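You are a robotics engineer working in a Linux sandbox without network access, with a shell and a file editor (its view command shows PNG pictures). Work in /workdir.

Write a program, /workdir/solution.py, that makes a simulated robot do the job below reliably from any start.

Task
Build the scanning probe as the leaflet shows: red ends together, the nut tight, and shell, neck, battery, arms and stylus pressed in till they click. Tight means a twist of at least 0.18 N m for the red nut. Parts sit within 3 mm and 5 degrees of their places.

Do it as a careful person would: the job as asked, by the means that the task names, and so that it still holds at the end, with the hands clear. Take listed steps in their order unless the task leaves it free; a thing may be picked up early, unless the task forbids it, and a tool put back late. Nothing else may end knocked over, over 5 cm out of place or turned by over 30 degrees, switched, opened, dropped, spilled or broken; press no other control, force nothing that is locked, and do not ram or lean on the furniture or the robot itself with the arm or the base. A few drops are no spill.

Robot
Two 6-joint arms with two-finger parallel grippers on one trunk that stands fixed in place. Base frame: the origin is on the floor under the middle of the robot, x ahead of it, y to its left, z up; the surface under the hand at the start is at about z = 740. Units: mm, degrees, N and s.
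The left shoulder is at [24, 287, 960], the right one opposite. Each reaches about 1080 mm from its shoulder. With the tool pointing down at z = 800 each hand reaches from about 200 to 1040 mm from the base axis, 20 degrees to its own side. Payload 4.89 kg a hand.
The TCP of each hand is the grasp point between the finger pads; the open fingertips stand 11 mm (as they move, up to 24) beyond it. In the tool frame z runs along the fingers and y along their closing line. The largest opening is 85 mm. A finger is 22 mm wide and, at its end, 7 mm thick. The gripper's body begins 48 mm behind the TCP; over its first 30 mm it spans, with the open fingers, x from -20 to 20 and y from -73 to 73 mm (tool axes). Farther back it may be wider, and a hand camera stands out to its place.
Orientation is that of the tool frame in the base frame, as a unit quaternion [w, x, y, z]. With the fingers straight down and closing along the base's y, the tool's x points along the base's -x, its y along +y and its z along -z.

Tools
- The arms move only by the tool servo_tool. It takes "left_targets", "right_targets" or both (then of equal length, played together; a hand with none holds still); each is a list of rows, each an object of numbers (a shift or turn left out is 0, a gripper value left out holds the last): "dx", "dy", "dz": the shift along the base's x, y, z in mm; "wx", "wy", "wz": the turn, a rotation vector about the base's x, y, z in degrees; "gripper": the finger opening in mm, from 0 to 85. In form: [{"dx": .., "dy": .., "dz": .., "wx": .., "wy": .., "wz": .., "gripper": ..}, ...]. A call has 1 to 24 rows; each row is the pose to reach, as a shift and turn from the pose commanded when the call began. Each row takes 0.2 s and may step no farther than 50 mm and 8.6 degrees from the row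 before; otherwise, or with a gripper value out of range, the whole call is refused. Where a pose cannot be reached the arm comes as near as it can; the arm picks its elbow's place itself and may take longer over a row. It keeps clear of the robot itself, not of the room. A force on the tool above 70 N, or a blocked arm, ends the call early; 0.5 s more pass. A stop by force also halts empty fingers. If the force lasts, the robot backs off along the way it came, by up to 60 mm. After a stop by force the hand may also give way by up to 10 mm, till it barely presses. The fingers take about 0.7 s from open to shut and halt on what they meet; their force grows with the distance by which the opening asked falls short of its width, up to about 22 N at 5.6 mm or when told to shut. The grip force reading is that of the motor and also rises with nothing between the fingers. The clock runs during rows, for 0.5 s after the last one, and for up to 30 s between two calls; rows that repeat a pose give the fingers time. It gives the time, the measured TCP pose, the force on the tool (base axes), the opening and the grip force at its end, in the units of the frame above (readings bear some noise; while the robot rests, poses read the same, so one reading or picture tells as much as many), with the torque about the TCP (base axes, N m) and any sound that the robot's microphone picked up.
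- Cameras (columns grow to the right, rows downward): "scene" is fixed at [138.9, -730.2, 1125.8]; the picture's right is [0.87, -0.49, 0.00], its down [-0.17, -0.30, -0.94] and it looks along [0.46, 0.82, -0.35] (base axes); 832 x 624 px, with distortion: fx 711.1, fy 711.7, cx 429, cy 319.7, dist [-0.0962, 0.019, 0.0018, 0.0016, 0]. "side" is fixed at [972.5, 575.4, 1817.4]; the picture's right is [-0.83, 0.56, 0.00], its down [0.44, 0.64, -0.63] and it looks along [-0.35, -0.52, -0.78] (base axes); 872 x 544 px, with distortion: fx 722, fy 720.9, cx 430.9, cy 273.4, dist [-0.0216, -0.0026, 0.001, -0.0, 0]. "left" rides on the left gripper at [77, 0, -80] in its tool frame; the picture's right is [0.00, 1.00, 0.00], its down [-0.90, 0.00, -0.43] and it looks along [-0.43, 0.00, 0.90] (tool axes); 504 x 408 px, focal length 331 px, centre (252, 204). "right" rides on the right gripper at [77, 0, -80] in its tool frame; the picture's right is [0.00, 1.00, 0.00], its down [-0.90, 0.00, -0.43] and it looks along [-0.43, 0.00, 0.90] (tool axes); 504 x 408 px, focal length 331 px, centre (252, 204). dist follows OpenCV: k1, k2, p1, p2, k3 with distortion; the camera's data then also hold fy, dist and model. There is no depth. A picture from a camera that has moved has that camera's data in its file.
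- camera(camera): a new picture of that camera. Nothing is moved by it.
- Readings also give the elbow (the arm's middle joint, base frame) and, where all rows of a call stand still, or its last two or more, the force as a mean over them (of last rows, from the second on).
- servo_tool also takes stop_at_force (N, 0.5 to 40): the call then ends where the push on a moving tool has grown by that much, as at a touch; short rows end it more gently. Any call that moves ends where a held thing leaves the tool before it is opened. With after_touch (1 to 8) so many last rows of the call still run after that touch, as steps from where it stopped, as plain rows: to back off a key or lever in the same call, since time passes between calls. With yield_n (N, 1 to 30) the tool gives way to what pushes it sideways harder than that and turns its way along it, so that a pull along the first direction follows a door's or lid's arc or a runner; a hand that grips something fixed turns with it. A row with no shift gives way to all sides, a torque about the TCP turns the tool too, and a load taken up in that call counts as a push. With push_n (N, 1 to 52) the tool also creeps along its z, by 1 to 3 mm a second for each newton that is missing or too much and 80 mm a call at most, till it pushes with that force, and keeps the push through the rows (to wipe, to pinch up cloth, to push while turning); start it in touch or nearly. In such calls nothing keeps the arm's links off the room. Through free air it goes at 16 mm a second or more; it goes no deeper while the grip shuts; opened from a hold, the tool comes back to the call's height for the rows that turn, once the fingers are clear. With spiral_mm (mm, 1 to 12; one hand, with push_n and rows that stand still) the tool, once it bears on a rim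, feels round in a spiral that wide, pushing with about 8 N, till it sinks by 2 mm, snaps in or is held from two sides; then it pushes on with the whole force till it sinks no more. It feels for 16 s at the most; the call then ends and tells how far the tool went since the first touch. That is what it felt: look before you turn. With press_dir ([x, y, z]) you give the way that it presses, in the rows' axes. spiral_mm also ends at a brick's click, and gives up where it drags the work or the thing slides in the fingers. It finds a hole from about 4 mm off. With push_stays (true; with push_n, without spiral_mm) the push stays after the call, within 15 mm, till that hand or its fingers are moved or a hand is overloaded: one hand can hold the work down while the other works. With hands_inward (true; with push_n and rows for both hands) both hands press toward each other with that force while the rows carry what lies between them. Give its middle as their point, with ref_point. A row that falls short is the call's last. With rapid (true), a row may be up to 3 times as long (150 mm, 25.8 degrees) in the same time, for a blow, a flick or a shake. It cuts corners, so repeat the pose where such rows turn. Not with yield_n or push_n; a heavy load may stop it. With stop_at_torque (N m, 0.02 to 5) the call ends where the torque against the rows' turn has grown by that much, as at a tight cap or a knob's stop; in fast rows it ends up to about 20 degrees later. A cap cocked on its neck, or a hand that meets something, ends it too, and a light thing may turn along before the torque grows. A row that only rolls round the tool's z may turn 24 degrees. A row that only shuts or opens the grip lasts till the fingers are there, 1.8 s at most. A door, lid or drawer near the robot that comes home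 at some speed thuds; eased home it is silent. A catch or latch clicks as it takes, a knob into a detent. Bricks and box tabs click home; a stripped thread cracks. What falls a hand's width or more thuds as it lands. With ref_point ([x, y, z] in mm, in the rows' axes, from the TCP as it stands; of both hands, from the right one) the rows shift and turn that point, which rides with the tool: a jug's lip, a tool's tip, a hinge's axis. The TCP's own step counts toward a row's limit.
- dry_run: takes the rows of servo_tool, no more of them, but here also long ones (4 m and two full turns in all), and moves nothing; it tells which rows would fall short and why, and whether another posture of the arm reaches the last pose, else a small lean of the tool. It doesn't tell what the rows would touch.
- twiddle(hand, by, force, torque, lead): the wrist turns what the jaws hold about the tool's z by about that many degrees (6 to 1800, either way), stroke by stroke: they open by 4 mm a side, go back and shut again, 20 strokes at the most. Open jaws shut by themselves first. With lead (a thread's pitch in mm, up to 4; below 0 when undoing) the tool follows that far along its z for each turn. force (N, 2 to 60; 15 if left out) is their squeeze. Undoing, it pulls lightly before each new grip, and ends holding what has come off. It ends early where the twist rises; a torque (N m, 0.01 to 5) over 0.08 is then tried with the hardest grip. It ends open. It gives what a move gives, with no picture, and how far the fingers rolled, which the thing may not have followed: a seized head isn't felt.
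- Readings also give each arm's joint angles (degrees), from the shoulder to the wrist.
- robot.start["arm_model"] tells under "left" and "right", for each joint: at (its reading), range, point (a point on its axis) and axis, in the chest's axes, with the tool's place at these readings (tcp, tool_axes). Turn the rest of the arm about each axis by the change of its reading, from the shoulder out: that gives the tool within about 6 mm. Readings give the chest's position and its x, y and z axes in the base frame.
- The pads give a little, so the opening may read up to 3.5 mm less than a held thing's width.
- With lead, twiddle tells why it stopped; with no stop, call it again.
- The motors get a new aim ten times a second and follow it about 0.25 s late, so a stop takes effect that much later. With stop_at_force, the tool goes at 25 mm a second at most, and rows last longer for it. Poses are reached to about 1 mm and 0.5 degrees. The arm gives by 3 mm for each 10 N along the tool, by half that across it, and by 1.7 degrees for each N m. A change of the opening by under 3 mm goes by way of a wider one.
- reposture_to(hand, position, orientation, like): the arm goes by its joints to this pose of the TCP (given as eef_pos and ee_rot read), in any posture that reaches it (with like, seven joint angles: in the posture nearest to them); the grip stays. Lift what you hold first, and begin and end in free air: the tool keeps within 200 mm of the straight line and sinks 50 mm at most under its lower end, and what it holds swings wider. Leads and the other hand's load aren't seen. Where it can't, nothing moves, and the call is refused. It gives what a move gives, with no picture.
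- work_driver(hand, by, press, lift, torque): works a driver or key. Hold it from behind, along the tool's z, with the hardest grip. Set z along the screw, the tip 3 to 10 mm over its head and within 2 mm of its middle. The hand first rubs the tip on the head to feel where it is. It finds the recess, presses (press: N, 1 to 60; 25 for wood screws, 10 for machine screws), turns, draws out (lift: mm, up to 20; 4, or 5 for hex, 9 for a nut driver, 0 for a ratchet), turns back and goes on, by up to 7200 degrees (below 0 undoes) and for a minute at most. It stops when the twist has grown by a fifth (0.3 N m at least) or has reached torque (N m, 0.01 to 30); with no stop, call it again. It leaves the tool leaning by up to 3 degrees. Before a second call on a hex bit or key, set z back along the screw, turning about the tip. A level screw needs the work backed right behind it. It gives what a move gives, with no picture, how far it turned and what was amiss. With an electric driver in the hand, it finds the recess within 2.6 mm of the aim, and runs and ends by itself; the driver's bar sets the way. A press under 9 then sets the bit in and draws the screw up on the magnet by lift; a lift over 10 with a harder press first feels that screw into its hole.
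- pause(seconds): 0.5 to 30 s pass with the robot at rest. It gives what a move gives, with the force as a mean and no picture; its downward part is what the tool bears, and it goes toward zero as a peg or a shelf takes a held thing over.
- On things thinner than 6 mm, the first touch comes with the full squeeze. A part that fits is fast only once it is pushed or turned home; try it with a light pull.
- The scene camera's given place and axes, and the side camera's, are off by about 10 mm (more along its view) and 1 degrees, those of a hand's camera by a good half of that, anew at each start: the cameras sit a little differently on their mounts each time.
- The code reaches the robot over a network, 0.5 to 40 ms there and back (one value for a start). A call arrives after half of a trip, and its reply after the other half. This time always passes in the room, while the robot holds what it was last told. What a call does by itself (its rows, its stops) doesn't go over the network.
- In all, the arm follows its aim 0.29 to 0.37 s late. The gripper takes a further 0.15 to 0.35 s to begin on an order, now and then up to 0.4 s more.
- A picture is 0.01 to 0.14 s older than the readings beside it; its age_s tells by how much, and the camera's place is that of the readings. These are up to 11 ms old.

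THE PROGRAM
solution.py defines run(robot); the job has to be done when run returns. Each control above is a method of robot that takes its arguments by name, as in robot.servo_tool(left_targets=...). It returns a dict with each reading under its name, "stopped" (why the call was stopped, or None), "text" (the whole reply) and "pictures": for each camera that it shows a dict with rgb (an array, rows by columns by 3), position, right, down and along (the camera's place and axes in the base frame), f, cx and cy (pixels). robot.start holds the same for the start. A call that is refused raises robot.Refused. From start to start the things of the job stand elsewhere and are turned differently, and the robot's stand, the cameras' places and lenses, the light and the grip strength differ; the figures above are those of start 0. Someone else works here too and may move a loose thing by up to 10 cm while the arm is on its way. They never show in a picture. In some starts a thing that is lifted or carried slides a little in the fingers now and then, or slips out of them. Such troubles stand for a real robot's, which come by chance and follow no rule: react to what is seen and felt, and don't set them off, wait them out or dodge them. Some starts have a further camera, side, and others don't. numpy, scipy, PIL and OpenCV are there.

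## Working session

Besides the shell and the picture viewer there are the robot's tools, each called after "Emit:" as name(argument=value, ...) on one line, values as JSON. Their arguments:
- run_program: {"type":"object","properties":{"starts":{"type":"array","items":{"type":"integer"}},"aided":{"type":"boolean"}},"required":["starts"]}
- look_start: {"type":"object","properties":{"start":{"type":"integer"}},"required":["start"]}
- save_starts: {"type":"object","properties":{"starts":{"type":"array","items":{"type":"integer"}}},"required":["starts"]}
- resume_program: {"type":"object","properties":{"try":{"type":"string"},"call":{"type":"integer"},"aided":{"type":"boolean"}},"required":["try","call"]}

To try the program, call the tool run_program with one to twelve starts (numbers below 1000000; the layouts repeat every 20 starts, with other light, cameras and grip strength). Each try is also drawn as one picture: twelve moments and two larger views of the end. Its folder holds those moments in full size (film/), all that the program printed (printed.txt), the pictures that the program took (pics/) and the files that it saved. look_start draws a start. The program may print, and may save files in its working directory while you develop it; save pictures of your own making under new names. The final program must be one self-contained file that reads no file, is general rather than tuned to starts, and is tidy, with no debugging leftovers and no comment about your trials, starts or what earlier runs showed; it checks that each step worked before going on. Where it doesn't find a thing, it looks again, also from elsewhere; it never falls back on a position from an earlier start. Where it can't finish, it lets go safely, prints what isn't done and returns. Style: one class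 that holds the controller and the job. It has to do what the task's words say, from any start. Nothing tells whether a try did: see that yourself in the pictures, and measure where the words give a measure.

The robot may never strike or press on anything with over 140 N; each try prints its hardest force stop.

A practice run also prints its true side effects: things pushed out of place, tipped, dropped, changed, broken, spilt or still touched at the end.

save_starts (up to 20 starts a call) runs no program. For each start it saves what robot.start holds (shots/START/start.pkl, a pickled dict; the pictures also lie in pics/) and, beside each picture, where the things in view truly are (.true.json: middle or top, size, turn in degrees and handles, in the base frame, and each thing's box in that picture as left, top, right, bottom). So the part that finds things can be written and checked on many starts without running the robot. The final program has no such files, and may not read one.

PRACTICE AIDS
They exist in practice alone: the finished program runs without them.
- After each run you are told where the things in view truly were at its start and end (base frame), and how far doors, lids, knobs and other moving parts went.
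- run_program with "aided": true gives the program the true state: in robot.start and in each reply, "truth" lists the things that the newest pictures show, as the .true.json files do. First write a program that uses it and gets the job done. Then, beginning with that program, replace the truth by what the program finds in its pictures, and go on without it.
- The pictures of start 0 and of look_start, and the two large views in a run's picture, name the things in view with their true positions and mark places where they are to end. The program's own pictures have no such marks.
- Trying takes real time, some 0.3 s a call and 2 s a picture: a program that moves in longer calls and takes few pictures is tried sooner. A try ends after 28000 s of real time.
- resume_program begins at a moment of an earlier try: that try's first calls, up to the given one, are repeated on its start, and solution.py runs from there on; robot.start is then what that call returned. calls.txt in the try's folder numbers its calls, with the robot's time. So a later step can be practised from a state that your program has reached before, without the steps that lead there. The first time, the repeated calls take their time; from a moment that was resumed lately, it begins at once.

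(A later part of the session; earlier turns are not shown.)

```bash
cd /workdir/dev/src; cat e_job.py f_run.py
```

```text
    # ---- Getting to know the table ----

    def look_round(self, hand, stations):
        self.park(OTHER[hand])
        views = []
        for x, y in stations:
            self.travel(hand, pointing((x, y * SIDE[hand], 1050), 0, 14), 85, ROUGHLY)
            views.append(self.look(hand))
        return views

    def look_about(self, hand, spot, turn=120, aslant=45):
        """Close pictures of a spot from three sides, this turn apart, with the hand so far off the spot."""
        self.release_work()
        self.park(OTHER[hand])
        over = pointing((*spot, TABLE + max(130, 45 + self.charted(self.relief(self.things(), 110), spot))), 0)
        inward = np.linspace(0, (560, 140 * SIDE[hand], 1000) - over[:3, 3], 30)
        over = next(shifted(over, step) for step in inward if self.arm_span(hand, shifted(over, step))[1] > 0)
        (middle, spare), views = self.arm_span(hand, over), []
        for yaw in (middle + turn, middle, middle - turn):
            self.travel(hand, pointing(over[:3, 3], yaw) @ pose((min(spare, aslant), 0, 0)), 85, ROUGHLY)
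            views.append(self.look(hand))
        return views

    @staticmethod
    def hands_for(spot):
        """Both hands, first the one on the spot's side."""
        return sorted(SIDE, key=lambda hand: -SIDE[hand] * spot[1])

    def survey(self):
        """Finds all parts, the cameras' true places and the free table."""
        views, groups, self.loose = [], [], []
        for hand in SIDE:
            views += self.look_round(hand, STATIONS)
            self.learn_tint(hand, views[-4:])
        for name, part in KINDS.items():
            pattern = [self.body(name, rest, on_stand=True) for rest in part.rests]
            match = self.search(views, pattern, self.loose)
            for hand in SIDE:
                if match.score < LIKELY:
                    views += self.look_round(hand, FURTHER_STATIONS)
                    match = self.search(views[-4:], pattern, self.loose)
            if match.score < LIKELY:
                raise RuntimeError(f"the {name} can't be found")
            self.loose += match.bodies
            groups.append(match)
        self.chart_table(views)
        close = [view for hand in ("right", "left") for view in self.look_about(hand, self.cluster(hand), 80, 0)]
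        self.calibrate(views + close, [match.bodies for match in groups])
        for view in views:
            view.colours = None
        for match in groups:
            self.refind(match.views[0], match.bodies, self.things(*match.bodies), 18)
        self.chart_table(views)

    def cluster(self, hand):
        """The spot on the hand's side with the most parts round it."""
        spots = grid(np.arange(420, 700, 20), np.arange(0, 300, 20) * SIDE[hand])
        middles = np.array([body.pose[:2, 3] for body in self.loose if body.kind.sides < 12 and not body.stand])
        return spots[np.exp(-(norm(spots[:, None] - middles, axis=2) / 80) ** 2).sum(1).argmax()]

    def calibrate(self, views, groups):
        """Measures each group of parts in each picture, to find where they and the cameras truly are."""
        for span in (30, 10, 4):
            traces = []
            for view, group in product(views, groups):
                copies, others = self.placed(group, pose()), self.things(*group)
                if (sum(len(self.trace(view, body, others).points) for body in group) > 30
                        and self.refind(view, copies, others, span) > LIKELY
                        and self.fit([view], copies, AFLOAT, others=others) > SURE):
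                    for trace in self.measure([view], copies, others, 2):
                        trace.body = group[copies.index(trace.body)]
                        traces.append(trace)
            for hand in SIDE:
                if sum(trace.view.hand == hand for trace in traces) < 6:
                    raise RuntimeError(f"the {hand} camera shows too few of the parts")
            self.adjust(traces)

    def take_stock(self):
        """Looks over the table again, and finds those parts that are no longer where they were."""
        views = [view for hand in SIDE for view in self.look_round(hand, STATIONS)]
        for body in self.loose:
            near = sorted(views, key=lambda view: norm(self.project(view, body.pose[:3, 3]) - view.centre))[:3]
            shares = [self.fit([view], self.placed([body], pose()), others=self.things(body)) for view in near]
            body.astray = body.astray or max(shares) < SURE
        for body in sorted(self.loose, key=lambda body: -np.ptp(body.solids[0].corners, axis=0).prod()):
            if body.astray:
                self.look_for(body)
        self.chart_table(views)

    def sightings(self, spot, patterns, others):
        """Looks from high over the spot, then all over the table; yields the best match of each look."""
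        hands, station = self.hands_for(spot), (np.clip(spot[0], 400, 720), np.clip(abs(spot[1]), 0, 440))
        self.release_work()
        for hand, stations in [(hands[0], [station])] + list(product(hands, (STATIONS, FURTHER_STATIONS))):
            views = self.look_round(hand, stations)
            yield max((self.search(views, pattern, others) for pattern in patterns), key=score)

    def leads(self, body, others):
        """Yields spots that are worth a close look: where the body seems to be, has been, or could be hidden."""
        haunts, body.haunts = [self.middle([body])] + body.haunts, []
        hideouts = sorted((self.middle([other]) for other in others), key=lambda spot: norm(spot - haunts[0]))
        for sighting in self.sightings(haunts[0], [[lie] for lie in self.lies(body)], others):
            if sighting.score > 0.6 * LIKELY:
                yield self.middle(sighting.bodies)
            yield from haunts
        yield from hideouts

    def look_for(self, body):
        """Finds a part that has fallen or been moved, and makes out how it lies."""
        self.leave_stand(body)
        others, best, visited = self.things(body), Record(score=0.0), []
        for spot in self.leads(body, others):
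            if all(norm(spot - old) > 25 for old in visited):
                visited.append(spot)
                views = self.look_about(self.hands_for(spot)[0], spot)
                best = max(best, self.make_out(views, body, spot, others), key=score)
            if best.score > SURE - 0.04 * min(len(visited), 5):
                break
        if best.score < 0.6 * LIKELY:
            self.make_room(body)
            raise RuntimeError(f"the {body.name} can't be found")
        body.pose, body.astray = best.bodies[0].pose, False

    def look_for_work(self):
        base = self.built[0]
        pattern = self.placed(self.built, inv(turned(yaw_of(base.pose), base.pose[:3, 3])))
        for sighting in self.sightings(base.pose[:2, 3], [pattern], self.things(*self.built)):
            if sighting.score > LIKELY:
                for body, found in zip(self.built, sighting.bodies):
                    body.pose, body.astray = found.pose, False
                return
        raise RuntimeError("the probe can't be found")

    # ---- Picking up and setting down ----

    def plan(self, body, seat):
        """The easiest way to take the body to its seat: a hand, a grasp, and a pose of the body at either end."""
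        turns = [turned(360 * side / body.kind.sides) for side in range(body.kind.sides)]
        reliefs, ways = self.reliefs(body), []
        for hand in ("right",) if body.kind.is_rod else SIDE:
            for grasp in body.kind.grasps:
                grasp = self.off_table(grasp, [body.pose])
                points, rated = underside(grasp.opening), []
                for end in (body.pose, seat):
                    eases = [self.ease(hand, end @ turn @ grasp.pose, points, reliefs) for turn in turns]
                    rated.append((max(eases), turns[np.argmax(eases)]))
                (pick_ease, pick_turn), (seat_ease, turn) = rated
                ways.append(Record(hand=hand, grasp=grasp, rest=body.pose @ pick_turn, seat=seat @ turn, turn=turn,
                                   open=pick_ease > 0, ease=min(pick_ease, seat_ease) + 0.2 * (pick_ease + seat_ease)))
        return self.easiest(body, ways)

    def holds(self, body, yaw):
        """Yields the places where fingers of this yaw can pinch the body."""
        points = moved(turned(-yaw), self.outline([body]))
        centre = (points[:, 0].min() + points[:, 0].max()) / 2
        for shift in range(-48, 49, 4):
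            inner, outer = (points[np.abs(points[:, 0] - centre - shift) < half] for half in (6, 12))
            if len(inner) and 3.5 < np.ptp(outer[:, 1]) < min(np.ptp(inner[:, 1]) + 1, 62):
                width, across = np.ptp(inner[:, 1]), (inner[:, 1].min() + inner[:, 1].max()) / 2
                levels = inner[np.abs(inner[:, 1] - across) > width / 2 - 0.6, 2]
                level = max((levels.min() + levels.max()) / 2, points[:, 2].max() - 58)
                yield Record(middle=moved(turned(yaw), (centre + shift, across, level)), width=width, off=abs(shift))

    @staticmethod
    def bite(points, width):
        """How far inside their rims both pads meet a thing with these points, given in the tool frame."""
        depths = np.minimum(11 - np.abs(points[:, 0]), finger_reach(width) - points[:, 2])
        return min(depths[side * points[:, 1] > width / 2 - 0.8].max(initial=0) for side in (1, -1))

    def rescue_grasps(self, body, axis, turn, lie):
        """Yields grasps along this axis, each with a cost, by which the body can be turned so far into the lie."""
        yaw, rests = np.degrees(np.arctan2(-axis[0], axis[1])), [body.pose, shifted(lie, UP * TABLE)]
        leans, points = (-0.3 * turn, -0.5 * turn) if turn else (0, -20, 20, -35, 35), self.outline([body])
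        for hold, lean, (depth, gap) in product(self.holds(body, yaw), leans, ((6, 14), (3, 14), (4, 7), (0, 7))):
            aim = pointing(hold.middle, yaw, lean) @ pose((0, 0, depth - finger_reach(hold.width)))
            grasp = self.off_table(grasp_at(inv(body.pose) @ aim, hold.width, gap), rests)
            tool = body.pose @ grasp.pose
            if self.bite(moved(inv(tool), points), hold.width) > 2:
                missed = sum((np.array(apart(miss.tool, tool)) < (8, 30)).all() for miss in body.misses)
                shallow = 20 - depth - gap + apart(aim, tool)[0]
                yield grasp, hold.off / 3 + abs(lean) / 8 + 30 * abs(axis[2]) + shallow + 40 * missed

    def plan_rescue(self, body):
        """The best way to take up a body that lies badly, and to tip it toward upright by up to a quarter turn."""
        tilt, reliefs, ways = np.degrees(np.arccos(np.clip(body.pose[2, 2], 0, 1))), self.reliefs(body), []
        axes = [sign * axis for axis in body.pose[:3, :3].T for sign in (1, -1) if abs(axis[2]) < 0.6]
        for axis, turn in product(axes, {0, tilt * (tilt > 40)}):
            lie = self.resting(body, levelled(pose(spin=axis * turn) @ body.pose))
            gain = 60 * lie[2, 2] + 30 * lie[2, 0] * (body.kind.sides == 1)
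            for (grasp, cost), hand in product(self.rescue_grasps(body, axis, turn, lie), SIDE):
                points = np.r_[underside(grasp.opening), underside(round(grasp.width))]
                ease = self.ease(hand, body.pose @ grasp.pose, points, reliefs)
                ways.append(Record(hand=hand, grasp=grasp, rest=body.pose, lie=lie, open=ease > 0,
                                   ease=(200 + min(ease, 15) if ease > 0 else 20 * ease) + gain - cost))
        if not ways:
            body.astray = True
            raise RuntimeError(f"the {body.name} offers no hold")
        return self.easiest(body, ways)

    @staticmethod
    def easiest(body, ways):
        return max(ways, key=lambda way: way.ease - 8 * sum(miss.hand == way.hand for miss in body.misses))

    @staticmethod
    def off_table(grasp, rests):
        """The grasp, drawn back as far as the fingertips need to clear the table at these poses of the body."""
        tools = [rest @ grasp.pose for rest in rests]
        back = max(0, *((TABLE + 0.3 - lowest_tip(tool, grasp.width)) / -tool[2, 2] for tool in tools))
        return Record(pose=grasp.pose @ pose((0, 0, -back)), width=grasp.width, opening=grasp.opening)

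    def over(self, tool, openings, body, gap):
        """The tool pose raised till the fingertips are this far over the body and, at each opening, clear of all."""
        points = moved(tool, np.concatenate([underside(opening) for opening in openings]))
        rise = (TABLE + 4 + self.charted(self.relief(self.things(body), 6), points) - points[:, 2]).max()
        return at_level(tool, max(self.outline([body])[:, 2].max() + gap + 15, tool[2, 3] + rise))

    def from_work(self, points):
        """How near the points come to the middle of the work, seen from above."""
        return min((norm(points[:, :2] - base.pose[:2, 3], axis=1).min() for base in self.built[:1]), default=np.inf)

    def pick_up(self, name, seat):
        """Takes a part of this kind for the seat; one that lies badly is first set right on free table."""
        for _ in range(10):
            body = self.part(name)
            if body.astray:
                self.look_for(body)
            way = self.plan(body, seat) if body.pose[2, 2] > 0.998 and len(body.misses) < 3 else None
            if way and way.open:
                if body.kind.is_rod and self.from_work(moved(way.rest @ way.grasp.pose, [(0, 0, 0), WRIST])) > 150:
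                    self.steady_hub()
                else:
                    self.release_work()
                if self.approach(body, way, LIKELY) and self.take(body, way, 3.5):
                    body.way, body.home = way, None if name == "board" else way.rest
                    body.haunts.append(seat[:2, 3])
                    return body
                continue
            self.release_work()
            way = self.plan_rescue(body)
            if not body.cramped and (len(body.misses) > 1 or not way.open):
                self.make_room(body)
                continue
            if self.approach(body, way, 0.4 * LIKELY) and self.take(body, way, 7):
                self.set_down(way.hand, self.free_place(way.hand, way.lie))
            body.astray = True
        raise RuntimeError(f"the {name} can't be picked up")

    def approach(self, body, way, least):
        """Measures the body from just above; tells whether it is seen where the way was planned for."""
        body.pose = way.rest
        body.misses.append(Record(hand=way.hand, tool=body.pose @ way.grasp.pose))
        self.park(OTHER[way.hand])
        self.travel(way.hand, self.over(body.pose @ way.grasp.pose, range(85, 0, -20), body, 25), 85, ROUGHLY)
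        view, others = self.look(way.hand), self.things(body)
        self.discount(view, others)
        body.astray = self.refind(view, [body], others, 12) < least
        return not body.astray and (np.array(apart(way.rest, body.pose)) < (12, 10)).all()
< truncated lines 258-403 >
...f.work_frame(body.name) @ body.seat
        outward = -place[:3, :3] @ body.kind.way_in
        motions = [pose(outward * step) for step in (-3, 3, 6, 9)]
        share = self.fit_best([view], copy, motions, IN_SOCKET, self.things(body), favour=1.25)
        return (copy[0].pose[:3, 3] - place[:3, 3]) @ outward if share > 0.3 else np.inf

    def sits(self, hand, body, within):
        """Tells whether the body is seen so near its seat, from where the hand is or else from close by."""
        if self.proud(self.find_work(hand), body) < within:
            return True
        return np.median([self.proud(view, body) for view in self.look_about(hand, self.middle([body]))]) < within

    def hold_work(self, hand, grasp, width, frame="base"):
        """Grips the work at a pose that is given in one of its frames."""
        self.park(OTHER[hand])
        self.travel(hand, self.work_frame(frame) @ grasp @ pose((0, 0, -60)), 85)
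        self.find_work(hand)
        goal = self.work_frame(frame) @ grasp
        self.glide(hand, goal @ pose((0, 0, -40)), width + 14)
        self.steadying.add(hand)
        if not self.creep(hand, goal, 6, step=5):
            self.grip(hand, 0)
        if abs(self.opening(hand) - width) > 3:
            raise RuntimeError("the probe can't be held")

    def release_work(self):
        for hand in sorted(self.steadying):
            self.let_go(hand)

    def steady_hub(self):
        """Has the left hand hold the hub, leaving the side toward the right hand free."""
        if "left" not in self.steadying:
            facing = 90 * round((-90 - yaw_of(self.work_frame())) / 90)
            grasp = turned(facing, (NECK_X, 0, 0)) @ pointing((-22, 0, HUB_Z + 5 + finger_reach(46)), 0)
            self.hold_work("left", grasp, 46, "arm")

    def hold_shell(self, turns=()):
        """Grips the shell near its nose, with the hand that can best turn the work by these motions."""
        self.release_work()
        covered = sum(body.name == "arm" for body in self.built) == 4
        grasp = SHELL_FROM_THE_FRONT if covered else SHELL_FROM_ABOVE
        reliefs, points = self.reliefs(*self.built), underside(70)
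        hand = max(SIDE, key=lambda hand: 3 * SIDE[hand] + min(
            self.ease(hand, self.work_frame() @ turn @ grasp, points, reliefs) for turn in (pose(), *turns)))
        self.hold_work(hand, grasp, 56)
        return hand

    def slide_work(self, shift, turn):
        """Slides the work on the table by a shift and a turn, both in its own frame."""
        phases = np.linspace(0, np.pi, int(max(abs(turn), norm(shift)) / 4.8) + 4)[1:]
        motions = [turned(share * turn, share * np.array(shift)) for share in (1 - np.cos(phases)) / 2]
        hand = self.hold_shell(motions)
        frame, start = self.work_frame(), self.aim[hand]
        for body in self.loose:
            body.astray = body.astray or self.from_work(self.outline([body])) < 90
        self.follow(hand, [frame @ motion @ inv(frame) @ start for motion in motions])
        for body in self.built:
            body.pose = self.aim[hand] @ inv(start) @ body.pose
        self.let_go(hand)
        self.find_work(hand)

    def turn_work(self, yaw):
        """Turns the work on the table till it has this yaw."""
        for _ in range(4):
            turn = wrapped(yaw - yaw_of(self.work_frame()))
            if abs(turn) < 15:
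                return
            self.slide_work((0, 0, 0), np.clip(turn, -100, 100))
        raise RuntimeError("the probe can't be turned")

    def make_room(self, body):
        """Notes that the body is hard to get at; if the work is near it, slides that a hand's width away, once."""
        first, body.cramped = not body.cramped, True
        if first and self.from_work(self.outline([body])) < 130 and any(other.name == "shell" for other in self.built):
            frame, steps = self.work_frame(), circle(95)
            ratings = sum(self.rate_sites(frame[:2, 3] + way, yaw_of(frame), self.built) for way in (steps / 2, steps))
            self.slide_work((*steps[ratings.argmax()] @ frame[:2, :2], 0), 0)
            raise RuntimeError(f"the {body.name} lay too near the probe")

    # ---- Putting together ----

    def rate_sites(self, spots, yaw, work):
        """Rates spots for the work by the room round it and by how easily both hands reach it."""
        parts = cKDTree(self.outline(self.things(*work))[:, :2])
        room = [parts.query(spots + step * turned(yaw)[:2, 0])[0] - 60 for step in (-45, -15, 15, 45)]
        spare = [self.charted(self.open_table, spots) - 100, 150 - self.charted(self.relief([], 110), spots)]
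        for body in self.loose:
            if body.kind.is_rod and body.stand:
                lane = np.linspace(body.pose[:2, 3], body.pose[:2, 3] - (220, 0), 12)
                spare.append(cKDTree(lane).query(spots)[0] - 150)
        for shoulder in SHOULDERS.values():
            out = norm(spots - shoulder[:2], axis=1)
            spare += [out - 380, 850 - out]
        return np.minimum(np.min(spare + room, 0), 45) + np.minimum(np.min(spare, 0), 60) / 10

    def choose_site(self, base):
        """The best pose for the base, with its nose toward the right hand if there is room for that."""
        spots, sites = grid(np.arange(320, 700, 10), np.arange(-200, 260, 10)), []
        for yaw in (270, 240, 210, 180):
            ratings = self.rate_sites(spots, yaw, [base])
            sites.append((ratings.max() + 12 * (yaw == 270), turned(yaw, (*spots[ratings.argmax()], TABLE))))
        return max(sites, key=lambda site: site[0])[1]

    def set_base(self):
        if not self.built:
            base = self.part("base")
            if base not in self.held.values():
                self.pick_up("base", self.choose_site(base))
            self.set_down(base.way.hand, base.way.seat, within=12)
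            self.join(base, pose())
            self.find_work(base.way.hand)

    def feel_in(self, hand, goal, way, depth):
        """Tries the socket at the goal, then round about it; returns the hand's free load once past the rim."""
        across, catches = unit(np.cross(way, goal[:3, 1])), self.catches()
        for sideways, up in FEELERS:
            aim = shifted(goal, sideways * goal[:3, 1] + up * across)
            self.creep(hand, shifted(aim, -way * (depth + 3)), 6, step=4)
            if (aim[:3, 3] - self.tool(hand)[:3, 3]) @ way > depth + 7:
                break
            free = self.force(hand)
            blocked = self.creep(hand, shifted(aim, -way * (depth - 3.5)), 6, step=2)
            if self.catches() > catches or not blocked and (free - self.force(hand)) @ way < 3:
                return free
        return None

    def press(self, hand, goal, way, free, catches=0):
        """Pushes on, harder when it sticks, till so many catches hold or, with none due, till it bears at the goal."""
        force, limit = (4, 11) if catches else (2, 7)
        short = np.inf
        for _ in range(14):
            before, short = short, (goal[:3, 3] - self.tool(hand)[:3, 3]) @ way
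            push = self.force(hand) - free
            aside, pushing = (push - (push @ way) * way) / (3 * STIFFNESS), -push @ way
            force += 2.3 * (short > before - 0.7 and (pushing > 1 or bool(self.state["stopped"])))
            if (self.catches() >= catches if catches else short < 1.2 and pushing > 1) or force > limit or short < -8:
                break
            ahead = max((force - pushing) / STIFFNESS + max(short, 0) * (pushing < 2.5), 1.2 * (pushing < 1))
            self.creep(hand, shifted(self.aim[hand], aside + way * ahead), max(force - pushing, 0) + 3, step=2)
        if not self.state["stopped"]:
            self.follow(hand, [pose(self.tool(hand)[:3, 3] - self.aim[hand][:3, 3]) @ self.aim[hand]] * 2)
        return short

    def press_anew(self, hand, goal, way, free, catches):
        """Draws back and presses again; the stylus is left in place meanwhile, as the fingers may meet the nose."""
        body, back = self.held[hand], -3.5 * way
        if body and body.name == "stylus":
            self.grip(hand, body.width + 5)
            self.creep(hand, shifted(self.aim[hand], back), 7, step=2)
            self.grip(hand, 0)
            body.grip = inv(self.tool(hand)) @ shifted(body.pose, -back)
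            return self.press(hand, shifted(goal, back), way, free, catches)
        self.creep(hand, shifted(self.aim[hand], back), 7, step=2)
        return self.press(hand, goal, way, free, catches)

    def insert(self, hand, body, seat):
        """Measures the held body and the work in one picture, and puts the body in; tells whether it went home."""
        part, place = body.kind, self.work_frame(body.name) @ seat
        inward = place[:3, :3] @ part.way_in
        self.glide(hand, shifted(place @ inv(body.grip), -inward * (part.clear + 15)) @ pose((0, part.peek, 0)))
        self.find_work(hand, UNTOUCHED if body.name == "stylus" else ON_TABLE)
        place = self.work_frame(body.name) @ seat
        goal, inward = place @ inv(body.grip), place[:3, :3] @ part.way_in
        if part.clear > part.depth:
            self.glide(hand, shifted(goal, -inward * (part.clear + 8)))
        snaps, catches = self.sounds.count("snap"), self.catches() + 1
        free = self.feel_in(hand, goal, inward, part.depth)
        if free is not None and part.clicks:
            short = self.press(hand, goal, inward, free, catches)
            if self.catches() < catches and short < 2.5:
                short = self.press_anew(hand, goal, inward, free, catches)
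            if self.catches() >= catches or self.sounds.count("snap") > snaps and short < 2.5:
                return True
        elif free is not None:
            rise = (THREAD + 1) * (body.name == "nut")
            if self.press(hand, shifted(goal, -inward * rise), inward, free) + rise < part.depth - 2.5:
                return True
        self.creep(hand, shifted(goal, -inward * (part.clear + 15)), 12, step=5)
        return False

    def install(self, name, seat):
        """Takes a part of this kind to its seat, puts it in and checks that it sits there."""
        if any(body.name == name and apart(body.seat, seat)[0] < 1 for body in self.built):
            return
        body, level = self.part(name), KINDS[name].is_rod
        if body not in self.held.values():
            if level:
                self.turn_work(90 - yaw_of(seat))
            body = self.pick_up(name, self.work_frame(name) @ seat)
            body.seat = seat @ body.way.turn
        if level:
            self.steady_hub()
        hand, lead = body.way.hand, pose(-body.kind.way_in * (body.kind.clear + 15 + 90 * level))
        self.travel(hand, self.work_frame(name) @ body.seat @ lead @ inv(body.grip) @ pose((0, body.kind.peek, 0)))
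        if not any(self.insert(hand, body, body.seat) for _ in range(2)):
            self.put_aside(hand)
            raise RuntimeError(f"the {name} doesn't go home")
        self.let_go(hand)
        self.join(body, body.seat)
        rise = THREAD * (name == "nut")
        body.pose = shifted(body.pose, UP * rise)
        if not self.sits(hand, body, rise + 3.5):
            self.loose.append(self.built.pop())
            body.astray = True
            raise RuntimeError(f"the {name} doesn't sit in its place")

    def mend(self):
        """Presses the shell home again if a catch has been heard to let go."""
        due = sum(body.kind.clicks for body in self.built)
        if self.catches() < due:
            hand = self.hold_shell()
            if self.catches() < due:
                self.press_anew(hand, self.aim[hand], -UP, self.force(hand), due)
            self.let_go(hand)
            self.find_work(hand)
        if self.catches() < due:
            raise RuntimeError("a catch has let go")

    def tighten_nut(self):
        """The right hand holds the shell while the left one runs the nut down and makes it tight."""
        nut = self.built[-1]
        self.turn_work(270)
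        self.hold_work("right", SHELL_FROM_THE_FRONT, 56)
        top = pointing(nut.pose[:3, 3] + UP * (4.5 + finger_reach(27)), -20)
        self.travel("left", shifted(top, UP * 45), 41)
        self.creep("left", top, 6, step=5)
        self.steadying.add("left")
        for _ in range(5):
            stopped = self.order("twiddle", hand="left", by=1800, lead=PITCH, torque=0.26)
            self.aim = {hand: self.tool(hand) for hand in SIDE}
            if stopped:
                break
        nut.pose = self.work_frame("nut") @ nut.seat
        self.release_work()
        if "rose to the torque" not in (stopped or "") or not self.sits("left", nut, 2):
            raise RuntimeError("the nut isn't tight")

    # ---- The job ----

    def recover(self, keep_hold):
        """Notes what has slipped, lets go of the work and finds that again if need be."""
        for hand, body in self.held.items():
            if body:
                self.held[hand] = None
                self.grip(hand, 0)
                if self.opening(hand) < 1.5:
                    body.astray = True
                    continue
                sound = abs(self.opening(hand) - body.width) < 1
                self.held[hand], body.width = body, self.opening(hand)
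                if not (keep_hold and sound and body.way):
                    self.put_aside(hand)
        self.release_work()
        if self.built and self.built[0].astray:
            self.look_for_work()

    def insist(self, step, *arguments):
        """Carries out a step, and begins it anew after a mishap; tells whether it got done."""
        for attempt in range(7):
            try:
                if attempt:
                    self.recover(keep_hold=attempt == 1)
                    if step not in (self.survey, self.withdraw) and not any(self.held.values()):
                        self.take_stock()
                step(*arguments)
                return True
            except Exception as mishap:
                print(f"Mishap: {mishap}.")
        return False

    def withdraw(self):
        self.recover(keep_hold=False)
        for hand in ("right", "left"):
            self.park(hand)

    def build(self):
        steps = [("finding the parts", self.survey), ("the base", self.set_base)]
        steps += [(f"the {name}", self.install, name, KINDS[name].seats[0])
                  for name in ("laser", "board", "camera", "shell", "neck", "battery", "hub", "nut")]
        steps += [("tightening the nut", self.tighten_nut)]
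        steps += [(f"the {name}", self.install, name, seat) for name in ("arm", "stylus") for seat in KINDS[name].seats]
        while steps and self.insist(*steps[0][1:]):
            steps.pop(0)
            self.insist(self.mend)
        self.insist(self.withdraw)
        print("Not done: " + ", ".join(step[0] for step in steps) + "." if steps else "The probe is built.")
def run(robot):
    ProbeBuilder(robot).build()
```

```bash
cd /workdir/dev/src; sed -n 255,408p e_job.py; cat ../logged.py; cat ../wrapper.py
```

```text
        self.discount(view, others)
        body.astray = self.refind(view, [body], others, 12) < least
        return not body.astray and (np.array(apart(way.rest, body.pose)) < (12, 10)).all()

    def take(self, body, way, leeway):
        """Goes down round the body, grips it and lifts it a little; tells whether it came, about as wide as due."""
        hand, grasp = way.hand, way.grasp
        goal = body.pose @ grasp.pose
        above = self.over(goal, [grasp.opening], body, 12)
        body.haunts = [self.middle([body])]
        self.grip(hand, grasp.opening)
        self.glide(hand, above)
        if not self.creep(hand, goal, 8, step=5):
            self.grip(hand, 0)
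            if self.opening(hand) > 2 and abs(self.opening(hand) - grasp.width) < leeway + grasp.width / 20:
                miss = inv(self.tool(hand)) @ goal
                body.grip = pose(miss[:3, 3] * (1, 0, 1), spin_of(miss) * (0, 1, 0)) @ inv(grasp.pose)
                self.held[hand], body.width, body.way, body.home = body, self.opening(hand), None, None
                self.leave_stand(body)
                if not self.creep(hand, shifted(goal, UP * 15), 15, step=5):
                    body.misses, body.cramped = [], False
                    return True
                self.held[hand], body.astray = None, True
            self.grip(hand, grasp.opening)
        self.glide(hand, at_level(self.tool(hand), above[2, 3] + 15))
        return False

    def leave_stand(self, body):
        if body.stand:
            self.stands.append(Record(name="stand", pose=body.pose, solids=body.stand, stand=[]))
            body.stand = []

    def check_grip(self, view, body):
        """Measures how the body sits in the fingers; all but a thin one would show it if they had slid down."""
        body.pose = view.tool @ body.grip
        slides = [pose(-UP * slide) for slide in (2.5, 5, 7.5, 10) if body.width > 6]
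        if self.fit_best([view], [body], slides, IN_FINGERS, frame=view.tool, favour=1.25) < LIKELY:
            body.way = None
            raise RuntimeError(f"the {body.name} sits askew in the fingers")
        body.grip = inv(view.tool) @ body.pose

    def free_place(self, hand, lie):
        """A pose like lie for the held body, on bare table near the hand and within easy reach of both hands."""
        body, spots = self.held[hand], grid(np.arange(340, 760, 15), np.arange(-360, 360, 15))
        radius = norm(self.outline([self.body(body.name, lie)])[:, :2], axis=1).max()
        spare = [cKDTree(self.outline(self.things())[:, :2]).query(spots)[0], self.charted(self.open_table, spots)]
        spare += [norm(spots - base.pose[:2, 3], axis=1) - 110 - 40 * body.kind.is_rod for base in self.built[:1]]
        for shoulder in SHOULDERS.values():
            out = norm(spots - shoulder[:2], axis=1)
            spare += [out - 300, 900 - out]
        ratings = np.minimum(np.min(spare, 0) - radius, 60) - norm(spots - body.pose[:2, 3], axis=1) / 12
        reliefs, points, places = self.reliefs(), underside(round(body.width) + 14), []
        tall = self.relief(self.things(), 140)
        for index in np.argsort(-ratings)[:120:6]:
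            for yaw in range(0, 360, 20):
                place = turned(yaw, (*spots[index], TABLE)) @ lie
                tool = place @ inv(body.grip)
                wrist = moved(tool, WRIST)
                eases = [self.ease(hand, tool, points, reliefs), wrist[2] - TABLE - 70 - self.charted(tall, wrist)]
                if body.kind.is_rod:
                    regrasp = shifted(place @ body.kind.grasps[0].pose, UP * 8)
                    eases.append(self.ease("right", regrasp, points, reliefs))
                places.append((min(eases) + ratings[index] / 4 + 50 * (min(eases) > 0), place))
        return max(places, key=lambda place: place[0])[1]

    def set_down(self, hand, place, within=np.inf):
        """Lowers the held body till it bears and lets go, unless it bears more than within over the place."""
        body = self.held[hand]
        goal = place @ inv(body.grip)
        self.cruise(hand, shifted(goal, UP * 25))
        above = at_level(goal, max(self.aim[hand][2, 3], goal[2, 3] + 25))
        self.glide(hand, above)
        if not self.creep(hand, shifted(goal, UP * 8), 6, step=5):
            self.creep(hand, shifted(goal, -2 * UP), 6, step=2)
        if body.pose[2, 3] - place[2, 3] > within:
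            body.way = None
            self.glide(hand, shifted(above, UP * 20))
            raise RuntimeError(f"something is in the way of the {body.name}")
        self.let_go(hand, UP)
        body.pose = place

    def put_aside(self, hand):
        """Sets the held body down where it came from, if it stood well there, or else on free table."""
        body = self.held[hand]
        if body.home is None:
            self.set_down(hand, self.free_place(hand, self.resting(body, levelled(body.pose))))
        else:
            self.set_down(hand, body.home)
            body.stand = body.kind.stand if body.home[2, 3] > TABLE + 20 else []

    def let_go(self, hand, way=None):
        """Opens the hand and draws it back, along its fingers unless a way is given."""
        self.held[hand] = None
        self.steadying.discard(hand)
        self.grip(hand, self.opening(hand) + 12)
        self.glide(hand, shifted(self.aim[hand], 65 * (-self.aim[hand][:3, 2] if way is None else way)), leeway=25)

    # ---- Keeping track of the work ----

    def part(self, name):
        """The loose part of this kind that is in hand, or else gives the least trouble."""
        return min((body for body in self.loose if body.name == name),
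                   key=lambda body: (body not in self.held.values(), len(body.misses) + body.cramped))

    def join(self, body, seat):
        """Counts the body as built in, at this pose on the base."""
        self.loose = [other for other in self.loose if other is not body]
        self.built.append(body)
        body.seat = seat
        body.pose = self.work_frame(body.name) @ seat

    def crown(self):
        """The hub and what it carries: these can turn a little on the neck."""
        return [body for body in self.built if body.name in ("hub", "nut", "arm")]

    def work_frame(self, name="base"):
        """The frame in which the seat of this kind of part is given."""
        anchor = self.crown()[0] if name in ("nut", "arm") else self.built[0]
        return anchor.pose @ inv(anchor.seat)

    def twist(self):
        """How far the hub is turned out of line with the base."""
        return yaw_of(inv(self.work_frame()) @ self.work_frame("arm")) if self.crown() else 0

    def find_work(self, hand, slack=ON_TABLE):
        """Measures, from where the hand is, what it holds and where the work stands."""
        view, crown, twist = self.look(hand), self.crown(), self.twist()
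        if self.held[hand]:
            self.check_grip(view, self.held[hand])
        trunk = [body for body in self.built if body not in crown]
        others = self.things(*self.built) + [body for body in self.held.values() if body]
        share = self.fit_best([view], trunk, [], slack, others + crown)
        if share < 0.55 and slack is ON_TABLE:
            copies = self.placed(trunk, pose())
            self.refind(view, copies, others + crown, 15)
            share = self.fit_best([view], trunk, [copies[0].pose @ inv(trunk[0].pose)], slack, others + crown)
        if crown:
            motion = self.work_frame() @ crown[0].seat @ turned(twist) @ inv(crown[0].pose)
            for body in crown:
                body.pose = motion @ body.pose
            self.fit_best([view], crown, [], ON_PEG, others + trunk)
        if share < LIKELY and not self.steadying:
            self.built[0].astray = True
            raise RuntimeError("the probe isn't where it was")
        return view

    def proud(self, view, body):
        """How far the picture shows a built-in body to stand out of its seat; infinite if it isn't there."""
        copy, place = self.placed([body], pose()), self.work_frame(body.name) @ body.seat
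        outward = -place[:3, :3] @ body.kind.way_in
        motions = [pose(outward * step) for step in (-3, 3, 6, 9)]
        share = self.fit_best([view], copy, motions, IN_SOCKET, self.things(body), favour=1.25)
        return (copy[0].pose[:3, 3] - place[:3, 3]) @ outward if share > 0.3 else np.inf

import sys,time,pickle,traceback,importlib,os
import numpy as np
np.set_printoptions(precision=1,suppress=True,linewidth=220)
class Timeout(BaseException): pass
def make(P):
  pose,inv,spin_of,yaw_of,apart=P.pose,P.inv,P.spin_of,P.yaw_of,P.apart
  def fmt(m): return f"{m[:3,3]} y{yaw_of(m):.1f}"
  def six(m): return f"{m[:3,3]} {spin_of(m)}"
  class Logged(P.ProbeBuilder):
    def __init__(s,robot):
        s.f=open('log.txt','w',buffering=1); s.n=0; s.depth=0; s.target=None; s.t0=time.time(); s.truth=[]; s.seen={}
        pickle.dump({k:v for k,v in robot.start.items()},open('start.pkl','wb'))
        super().__init__(robot)
    def log(s,*a): print(f"{s.state['time']:6.1f}",' '*s.depth,*a,file=s.f)
    def follow(s,hand,poses,gripper=None,**o):
        s.target=(hand,poses[-1],len(poses),gripper); b=s.held[hand]
        if b is not s.carried[0] and (b or hand==s.carried[2]): s.carried=(b,s.state['time'],hand)
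        if b and s.drops.get(b.name) and not o and gripper is None and len(poses)>3:
            k=int((s.drops[b.name][0]-(s.state['time']-s.carried[1]))/0.2)
            if k<len(poses)-1: s.drops[b.name].pop(0); s.drop=(max(k,0),b.width+9); s.log('DROP',b.name,'z',round(poses[max(k,0)][2,3]-740))
        return super().follow(hand,poses,gripper,**o)
    limit=2300; drops={}; drop=None; carried=(None,0,None)
    def order(s,control,**a):
        if s.state['time']>s.limit: raise Timeout()
        if s.drop:
            k,w=s.drop; s.drop=None; key=[x for x in a if x.endswith('targets')][0]
            a[key]=a[key][:k+2]
            for row in a[key][k:]: row['gripper']=float(w)
            super().order(control,**a); super().order('pause',seconds=0.7); r=super().order(control,**{key:[{'gripper':0.0}]})
        else: r=super().order(control,**a)
        l=s.state
        ex=[x for x in l['text'].split('\n') if not x.startswith(('time','left_','right_','chest','left joints','right joints')) and 'stops so far' not in x]; ex=[x.replace('the force on the tool changed by as much as was asked; the commanded pose','FORCE').replace('out of reach, approached as far as the arm can','REACH')[:150] for x in ex]
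        h=s.target[0] if control=='servo_tool' and s.target else a.get('hand','left')
        e=''
        if s.target and control=='servo_tool':
            e=f"n{s.target[2]} g{s.target[3]} err {s.tool(h)[:3,3]-s.target[1][:3,3]} {apart(s.tool(h),s.target[1])[1]:.1f}"
        st=s.stance(h,s.tool(h)); o=' '.join(f'{k[-5:]}={v:.1f}' for k,v in a.items() if not k.endswith('targets') and k!='hand')
        s.log('.',h[0],control if control!='servo_tool' else '',st[:3],st[3:],e,'F',s.force(h),'T',l[h+'_ft_torque'],'w',l[h+'_width'],o or '',*ex); s.target=None
        return r
    def look(s,hand):
        r=s.listen(s.robot.camera(camera=hand));
        if 'heard' in r['text']: s.log('CAMERA heard',r['text'][-80:])
        Pc=r['pictures'][hand]; s.n+=1
        v=s.view_of(hand,Pc); v.n=s.n; s.truth=r.get('truth',[])
        B=lambda L:[(b.name,b.pose,bool(b.stand),getattr(b,'grip',None)) for b in L]
        pickle.dump(dict(hand=hand,picture=Pc,state={k:x for k,x in s.state.items() if k!='pictures'},mount=s.mount,err=dict(s.mount_error),tint=dict(s.tint),loose=B(s.loose),built=B(s.built),held={h:B([b])[0] for h,b in s.held.items() if b},truth=s.truth),open(f'v{s.n:03d}.pkl','wb'))
        for t in s.truth:
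            nm=t['name']; c=np.array(t['centre']); old=s.seen.setdefault(nm,[])
            if not any(np.linalg.norm(c-o)<4 for o in old):
                if old and len(s.built)<9 and (nm!='target arm' or len(old)>3) or t.get('tilt',0)>5: s.log('TRUTH',nm,c,t['yaw'],'tilt',t.get('tilt'))
                old.append(c)
        T={t['name'].split()[-1]:t for t in s.truth}
        s.log('LOOK',s.n,hand,*([f"{k} {T[k]['centre']} {T[k]['yaw']}" for k in ('shell','neck','hub','nut') if k in T] if len(s.built)>8 else [])); return v
    def fit(s,views,bodies,*a,**k):
        b0=bodies[0].pose; r=super().fit(views,bodies,*a,**k)
        if not s.quiet: s.log('fit',getattr(views[0],'n',0),bodies[0].name,len(bodies),f'{r:.2f}',fmt(bodies[0].pose),'d',six(inv(b0)@bodies[0].pose))
        return r
    quiet=0
    def search(s,views,bodies,*a):
        s.quiet+=1; m=super().search(views,bodies,*a); s.quiet-=1
        s.log('search',bodies[0].name,f'{m.score:.2f}',*((fmt(m.bodies[0].pose),'up',m.bodies[0].pose[2,:3]) if m.bodies else ())); return m
    def take_stock(s):
        s.log('> take_stock'); s.depth+=1
        try: super().take_stock()
        finally: s.depth-=1
    def calibrate(s,*a):
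        s.quiet+=1; super().calibrate(*a); s.quiet-=1
    def refind(s,view,bodies,*a,**k):
        b0=bodies[0].pose; s.quiet+=1; r=super().refind(view,bodies,*a,**k); s.quiet-=1
        if not s.quiet: s.log('refind',getattr(view,'n',0),bodies[0].name,f'{r:.2f}',fmt(bodies[0].pose),'d',six(inv(b0)@bodies[0].pose))
        return r
    def make_out(s,views,body,spot,others):
        s.quiet+=1; m=super().make_out(views,body,spot,others); s.quiet-=1
        s.log('make_out',body.name,spot,f'{m.score:.2f}',fmt(m.bodies[0].pose),'up',m.bodies[0].pose[2,:3]); return m
    def fit_best(s,view,bodies,*a,**k):
        b0=bodies[0].pose; s.quiet+=1; r=super().fit_best(view,bodies,*a,**k); s.quiet-=1
        if not s.quiet: s.log('fit',getattr(view[0],'n',0),bodies[0].name,len(bodies),f'{r:.2f}',fmt(bodies[0].pose),'d',bodies[0].pose[:3,3]-b0[:3,3],spin_of(inv(b0)@bodies[0].pose))
        return r
    def plan_rescue(s,body):
        w=super().plan_rescue(body); s.log('rescue',body.name,w.hand,f'{w.ease:.1f}',fmt(w.rest),'up',w.rest[2,:3],'->',w.lie[2,:3],'at',P.moved(w.rest@w.grasp.pose,(0,0,20)),s.stance(w.hand,w.rest@w.grasp.pose)[4:],'w',round(w.grasp.width),w.grasp.opening); return w
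    def adjust(s,T):
      super().adjust(T)
      for hand in P.SIDE:
        traces=[t for t in T if t.view.hand==hand]; e=np.concatenate([s.residuals(t,pose())[0][t.weight>0.3] for t in traces])
        s.log('mount',hand,len(traces),s.mount_error[hand][:3,3],np.round(spin_of(s.mount_error[hand]),2).tolist(),'med',round(float(np.median(np.abs(e))),2))
    def plan(s,body,*a,**k):
        w=super().plan(body,*a,**k); s.log('plan',body.name,w.hand,f'{w.ease:.1f}',fmt(w.rest),fmt(w.seat)); return w
    def chart_table(s,views):
        super().chart_table(views); import cv2
        cv2.imwrite('chart.png',np.uint8(np.clip(np.dstack([s.relief(s.loose,0)*2,s.fixtures,s.open_table]),0,255)))
  def wrap(name):
    def f(s,*a,**k):
        tag=' '.join(str(getattr(x,'name',x)) for x in a if isinstance(x,(str,int,float)) or hasattr(x,'name'))
        s.log('>',name,tag); s.depth+=1
        try: r=getattr(P.ProbeBuilder,name)(s,*a,**k)
        except Exception as e:
            s.log('!',name,repr(e),*([traceback.format_exc()] if not isinstance(e,RuntimeError) else [])); raise
        finally: s.depth-=1
        if isinstance(r,(bool,float,np.floating,np.bool_)): s.log('<',name,r if isinstance(r,(bool,np.bool_)) else round(float(r),2))
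        return r
    setattr(Logged,name,f)
  skip={'take_stock','plan_rescue','calibrate','look','fit','search','refind','adjust_mount','plan','chart_table','order','follow'}
  src=open(P.__file__).read(); job=src[src.index('# ---- Getting to know'):]
  import re
  for name in re.findall(r'\n    def (\w+)\(self',job):
    if name not in skip|{'part','over','join','things','crown','work_frame','off_table','twist','leave_stand','release_work','steady_hub','insist','sightings','let_go','leads','holds','rescue_grasps','from_work','rate_sites','cluster'}: wrap(name)
  return Logged
NAMES=dict(battery='grey')
def droptest(names,seed):
  def job(b,P):
    rng=np.random.default_rng(seed); b.survey(); b.insist(b.set_base); res=[]
    def trial(name,seat):
        body=b.part(name)
        if body not in b.held.values(): body=b.pick_up(name,seat)
        h=body.way.hand; b.travel(h,P.shifted(body.way.seat@P.pose(-body.kind.way_in*(30+100*body.kind.way_in[0])),(0,0,0))@P.inv(body.grip))
        v=b.look(h); b.check_grip(v,body)
        c=np.concatenate([s.corners for s in body.solids]); mid=P.moved(body.pose,(c.min(0)+c.max(0))/2)
        ts=[t for t in b.truth if NAMES.get(body.name,body.name) in t['name'] and 'carton' not in t['name']]
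        t=min(ts,key=lambda t:np.linalg.norm(t['centre']-mid)); b.log('RESULT',body.name,np.array(t['centre'])-mid,'tilt',t['tilt'],'yaw',t['yaw'],round(P.yaw_of(body.pose)))
        res.append(f"{body.name}:{np.linalg.norm(t['centre']-mid):.0f}/{t['tilt']}")
        b.drops={}
        if body.kind.is_rod:
            keep=body.pose; body.pose=P.pose((600,230,800)); place=b.free_place(h,b.resting(body,P.levelled(keep))); body.pose=keep
            b.set_down(h,place); b.loose=[o for o in b.loose if o is not body]; b.stands.append(body)
        else: b.put_aside(h)
    for name in names:
        rod=P.KINDS[name].is_rod
        seat=P.turned(90,b.built[0].pose[:3,3]*(1,1,0)+(0,-70,874 if name=='arm' else 790)) if rod else b.work_frame()@P.KINDS[name].seats[0]
        b.drops={name:[rng.uniform(1.7,3.4 if rod else 4.5) if rng.random()<0.85 else rng.uniform(4.5,8)]}; b.log('TRIAL',name,b.drops); t0=b.state['time']
        ok=b.insist(trial,name,seat); b.log('TRIAL END',name,ok,round(b.state['time']-t0))
        if not ok: res.append(name+':FAIL'); break
        if b.state['time']>1900: break
    print(*res)
  return job
def neartest(names,seed):
  def job(b,P):
    rng=np.random.default_rng(seed); b.survey(); b.insist(b.set_base); b.insist(b.install,'shell',P.KINDS['shell'].seats[0]); res=[]; todo=set()
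    def trial(name,seat):
        body=b.part(name)
        if body not in b.held.values(): body=b.pick_up(name,b.work_frame()@seat)
        h=body.way.hand
        if name in todo:
            todo.discard(name); rod=body.kind.is_rod
            at=b.work_frame()@P.pose((rng.uniform(-60,70),rng.choice([-1,1])*(rng.uniform(30,45) if rod else rng.uniform(47,54)),75 if rod else 25 if name=='neck' else 50))
            T=P.pose(at[:3,3]-b.centre(body))@b.aim[h]; T=P.at_level(T,T[2,3]+b.centre(body)[2]-b.outline([body])[:,2].min())
            b.travel(h,T); b.log('DROP',name); b.order('servo_tool',**{h+'_targets':[{'gripper':body.width+9}]}); b.order('pause',seconds=0.7); b.grip(h,0)
        b.travel(h,P.shifted(b.aim[h],(0,0,40)))
        v=b.look(h); b.check_grip(v,body); mid=b.centre(body)
        ts=[t for t in b.truth if NAMES.get(body.name,body.name) in t['name'] and 'carton' not in t['name']]
        t=min(ts,key=lambda t:np.linalg.norm(t['centre']-mid)); b.log('RESULT',body.name,np.array(t['centre'])-mid,'tilt',t['tilt'],'yaw',t['yaw'],round(P.yaw_of(body.pose)))
        res.append(f"{body.name}:{np.linalg.norm(t['centre']-mid):.0f}/{t['tilt']}")
        keep=body.pose; body.pose=P.pose((750,-350,800)); place=b.free_place(h,b.resting(body,P.levelled(keep))); body.pose=keep
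        b.set_down(h,place); b.loose=[o for o in b.loose if o is not body]; b.stands.append(body)
    P.ProbeBuilder.steady_hub=lambda s:None
    for name in names:
        todo.add(name); seat=P.turned(180,(100,0,134)) if P.KINDS[name].is_rod else P.KINDS[name].seats[0]
        b.log('TRIAL',name); t0=b.state['time']
        ok=b.insist(trial,name,seat); b.log('TRIAL END',name,ok,round(b.state['time']-t0))
        if not ok: res.append(name+':FAIL'); break
    print(*res)
  return job
def reachtest(b,P):
    rng=np.random.default_rng(1); out=[]; h='right'; b.park('left'); b.travel(h,P.pointing((560,-300,960),0),85)
    for k in range(700):
        near=k<520
        at=(rng.uniform(230,520),rng.uniform(-520,120),rng.choice([762,775,800,880,960])) if near else (rng.uniform(700,1000),rng.uniform(-500,250),rng.choice([762,800,880,960]))
        T=P.pointing(at,rng.uniform(-180,180),rng.choice([0,0,-30,-40,-20,20,45,63])); mid,spare=b.arm_span(h,T); tw=b.stance(h,T)[5]-mid
        if abs(tw)>165 or spare<-40 or spare>110: continue
        o=b.aim[h]; rows=[]
        for t in b.route(h,T,np.arange(1,13)/12):
            v=np.r_[t[:3,3]-o[:3,3],P.spin_of(t@P.inv(o))].tolist(); rows.append(dict(zip(("dx","dy","dz","wx","wy","wz"),v)))
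        try: txt=b.robot.dry_run(right_targets=rows)['text']
        except Exception as e: txt='EXC '+repr(e)
        out.append((T,spare,tw,txt))
    pickle.dump(out,open('reach.pkl','wb'))
def run(robot,job='build'):
    import shutil; shutil.copy('/workdir/dev/probe.py','probe_used.py'); sys.path.insert(0,os.getcwd())
    P=importlib.import_module('probe_used'); b=make(P)(robot)
    n=int(os.getcwd().split('start')[-1]) if 'start' in os.getcwd() else 0
    if 5000<=n<6000:
        rng=np.random.default_rng(n); b.drops={k:[rng.uniform(1.7,4.5) if rng.random()<0.7 else rng.uniform(4.5,9) for _ in range(2 if k=='arm' else 1)] for k in P.KINDS if rng.random()<(0.9 if k=='arm' else 0.45)}; b.log(b.drops)
    if 6000<=n<8000: b.limit=1500
    if 6000<=n<7000: job=droptest(['arm']*4+['stylus'],n)
    if 7000<=n<8000: job=droptest(list(np.random.default_rng(n).permutation(['laser','board','camera','shell','neck','battery','hub','nut'])),n)
    if n==8000: job=reachtest
    if 9000<=n<10000: b.limit=1600; job=neartest(list(np.random.default_rng(n).permutation(['arm','arm','stylus','neck','battery','hub','nut'])),n)
    try: getattr(b,job)() if isinstance(job,str) else job(b,P)
    except (Exception,Timeout) as e:
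        b.log(traceback.format_exc()); print('FAILED',repr(e))
    print('t',b.state['time'],'real',round(time.time()-b.t0),'built',len(b.built),{x:b.sounds.count(x) for x in set(b.sounds)},'twist',round(float(b.twist()),1))
import sys; sys.path.insert(0,'/workdir/dev')
import logged
def run(robot): logged.run(robot)
```

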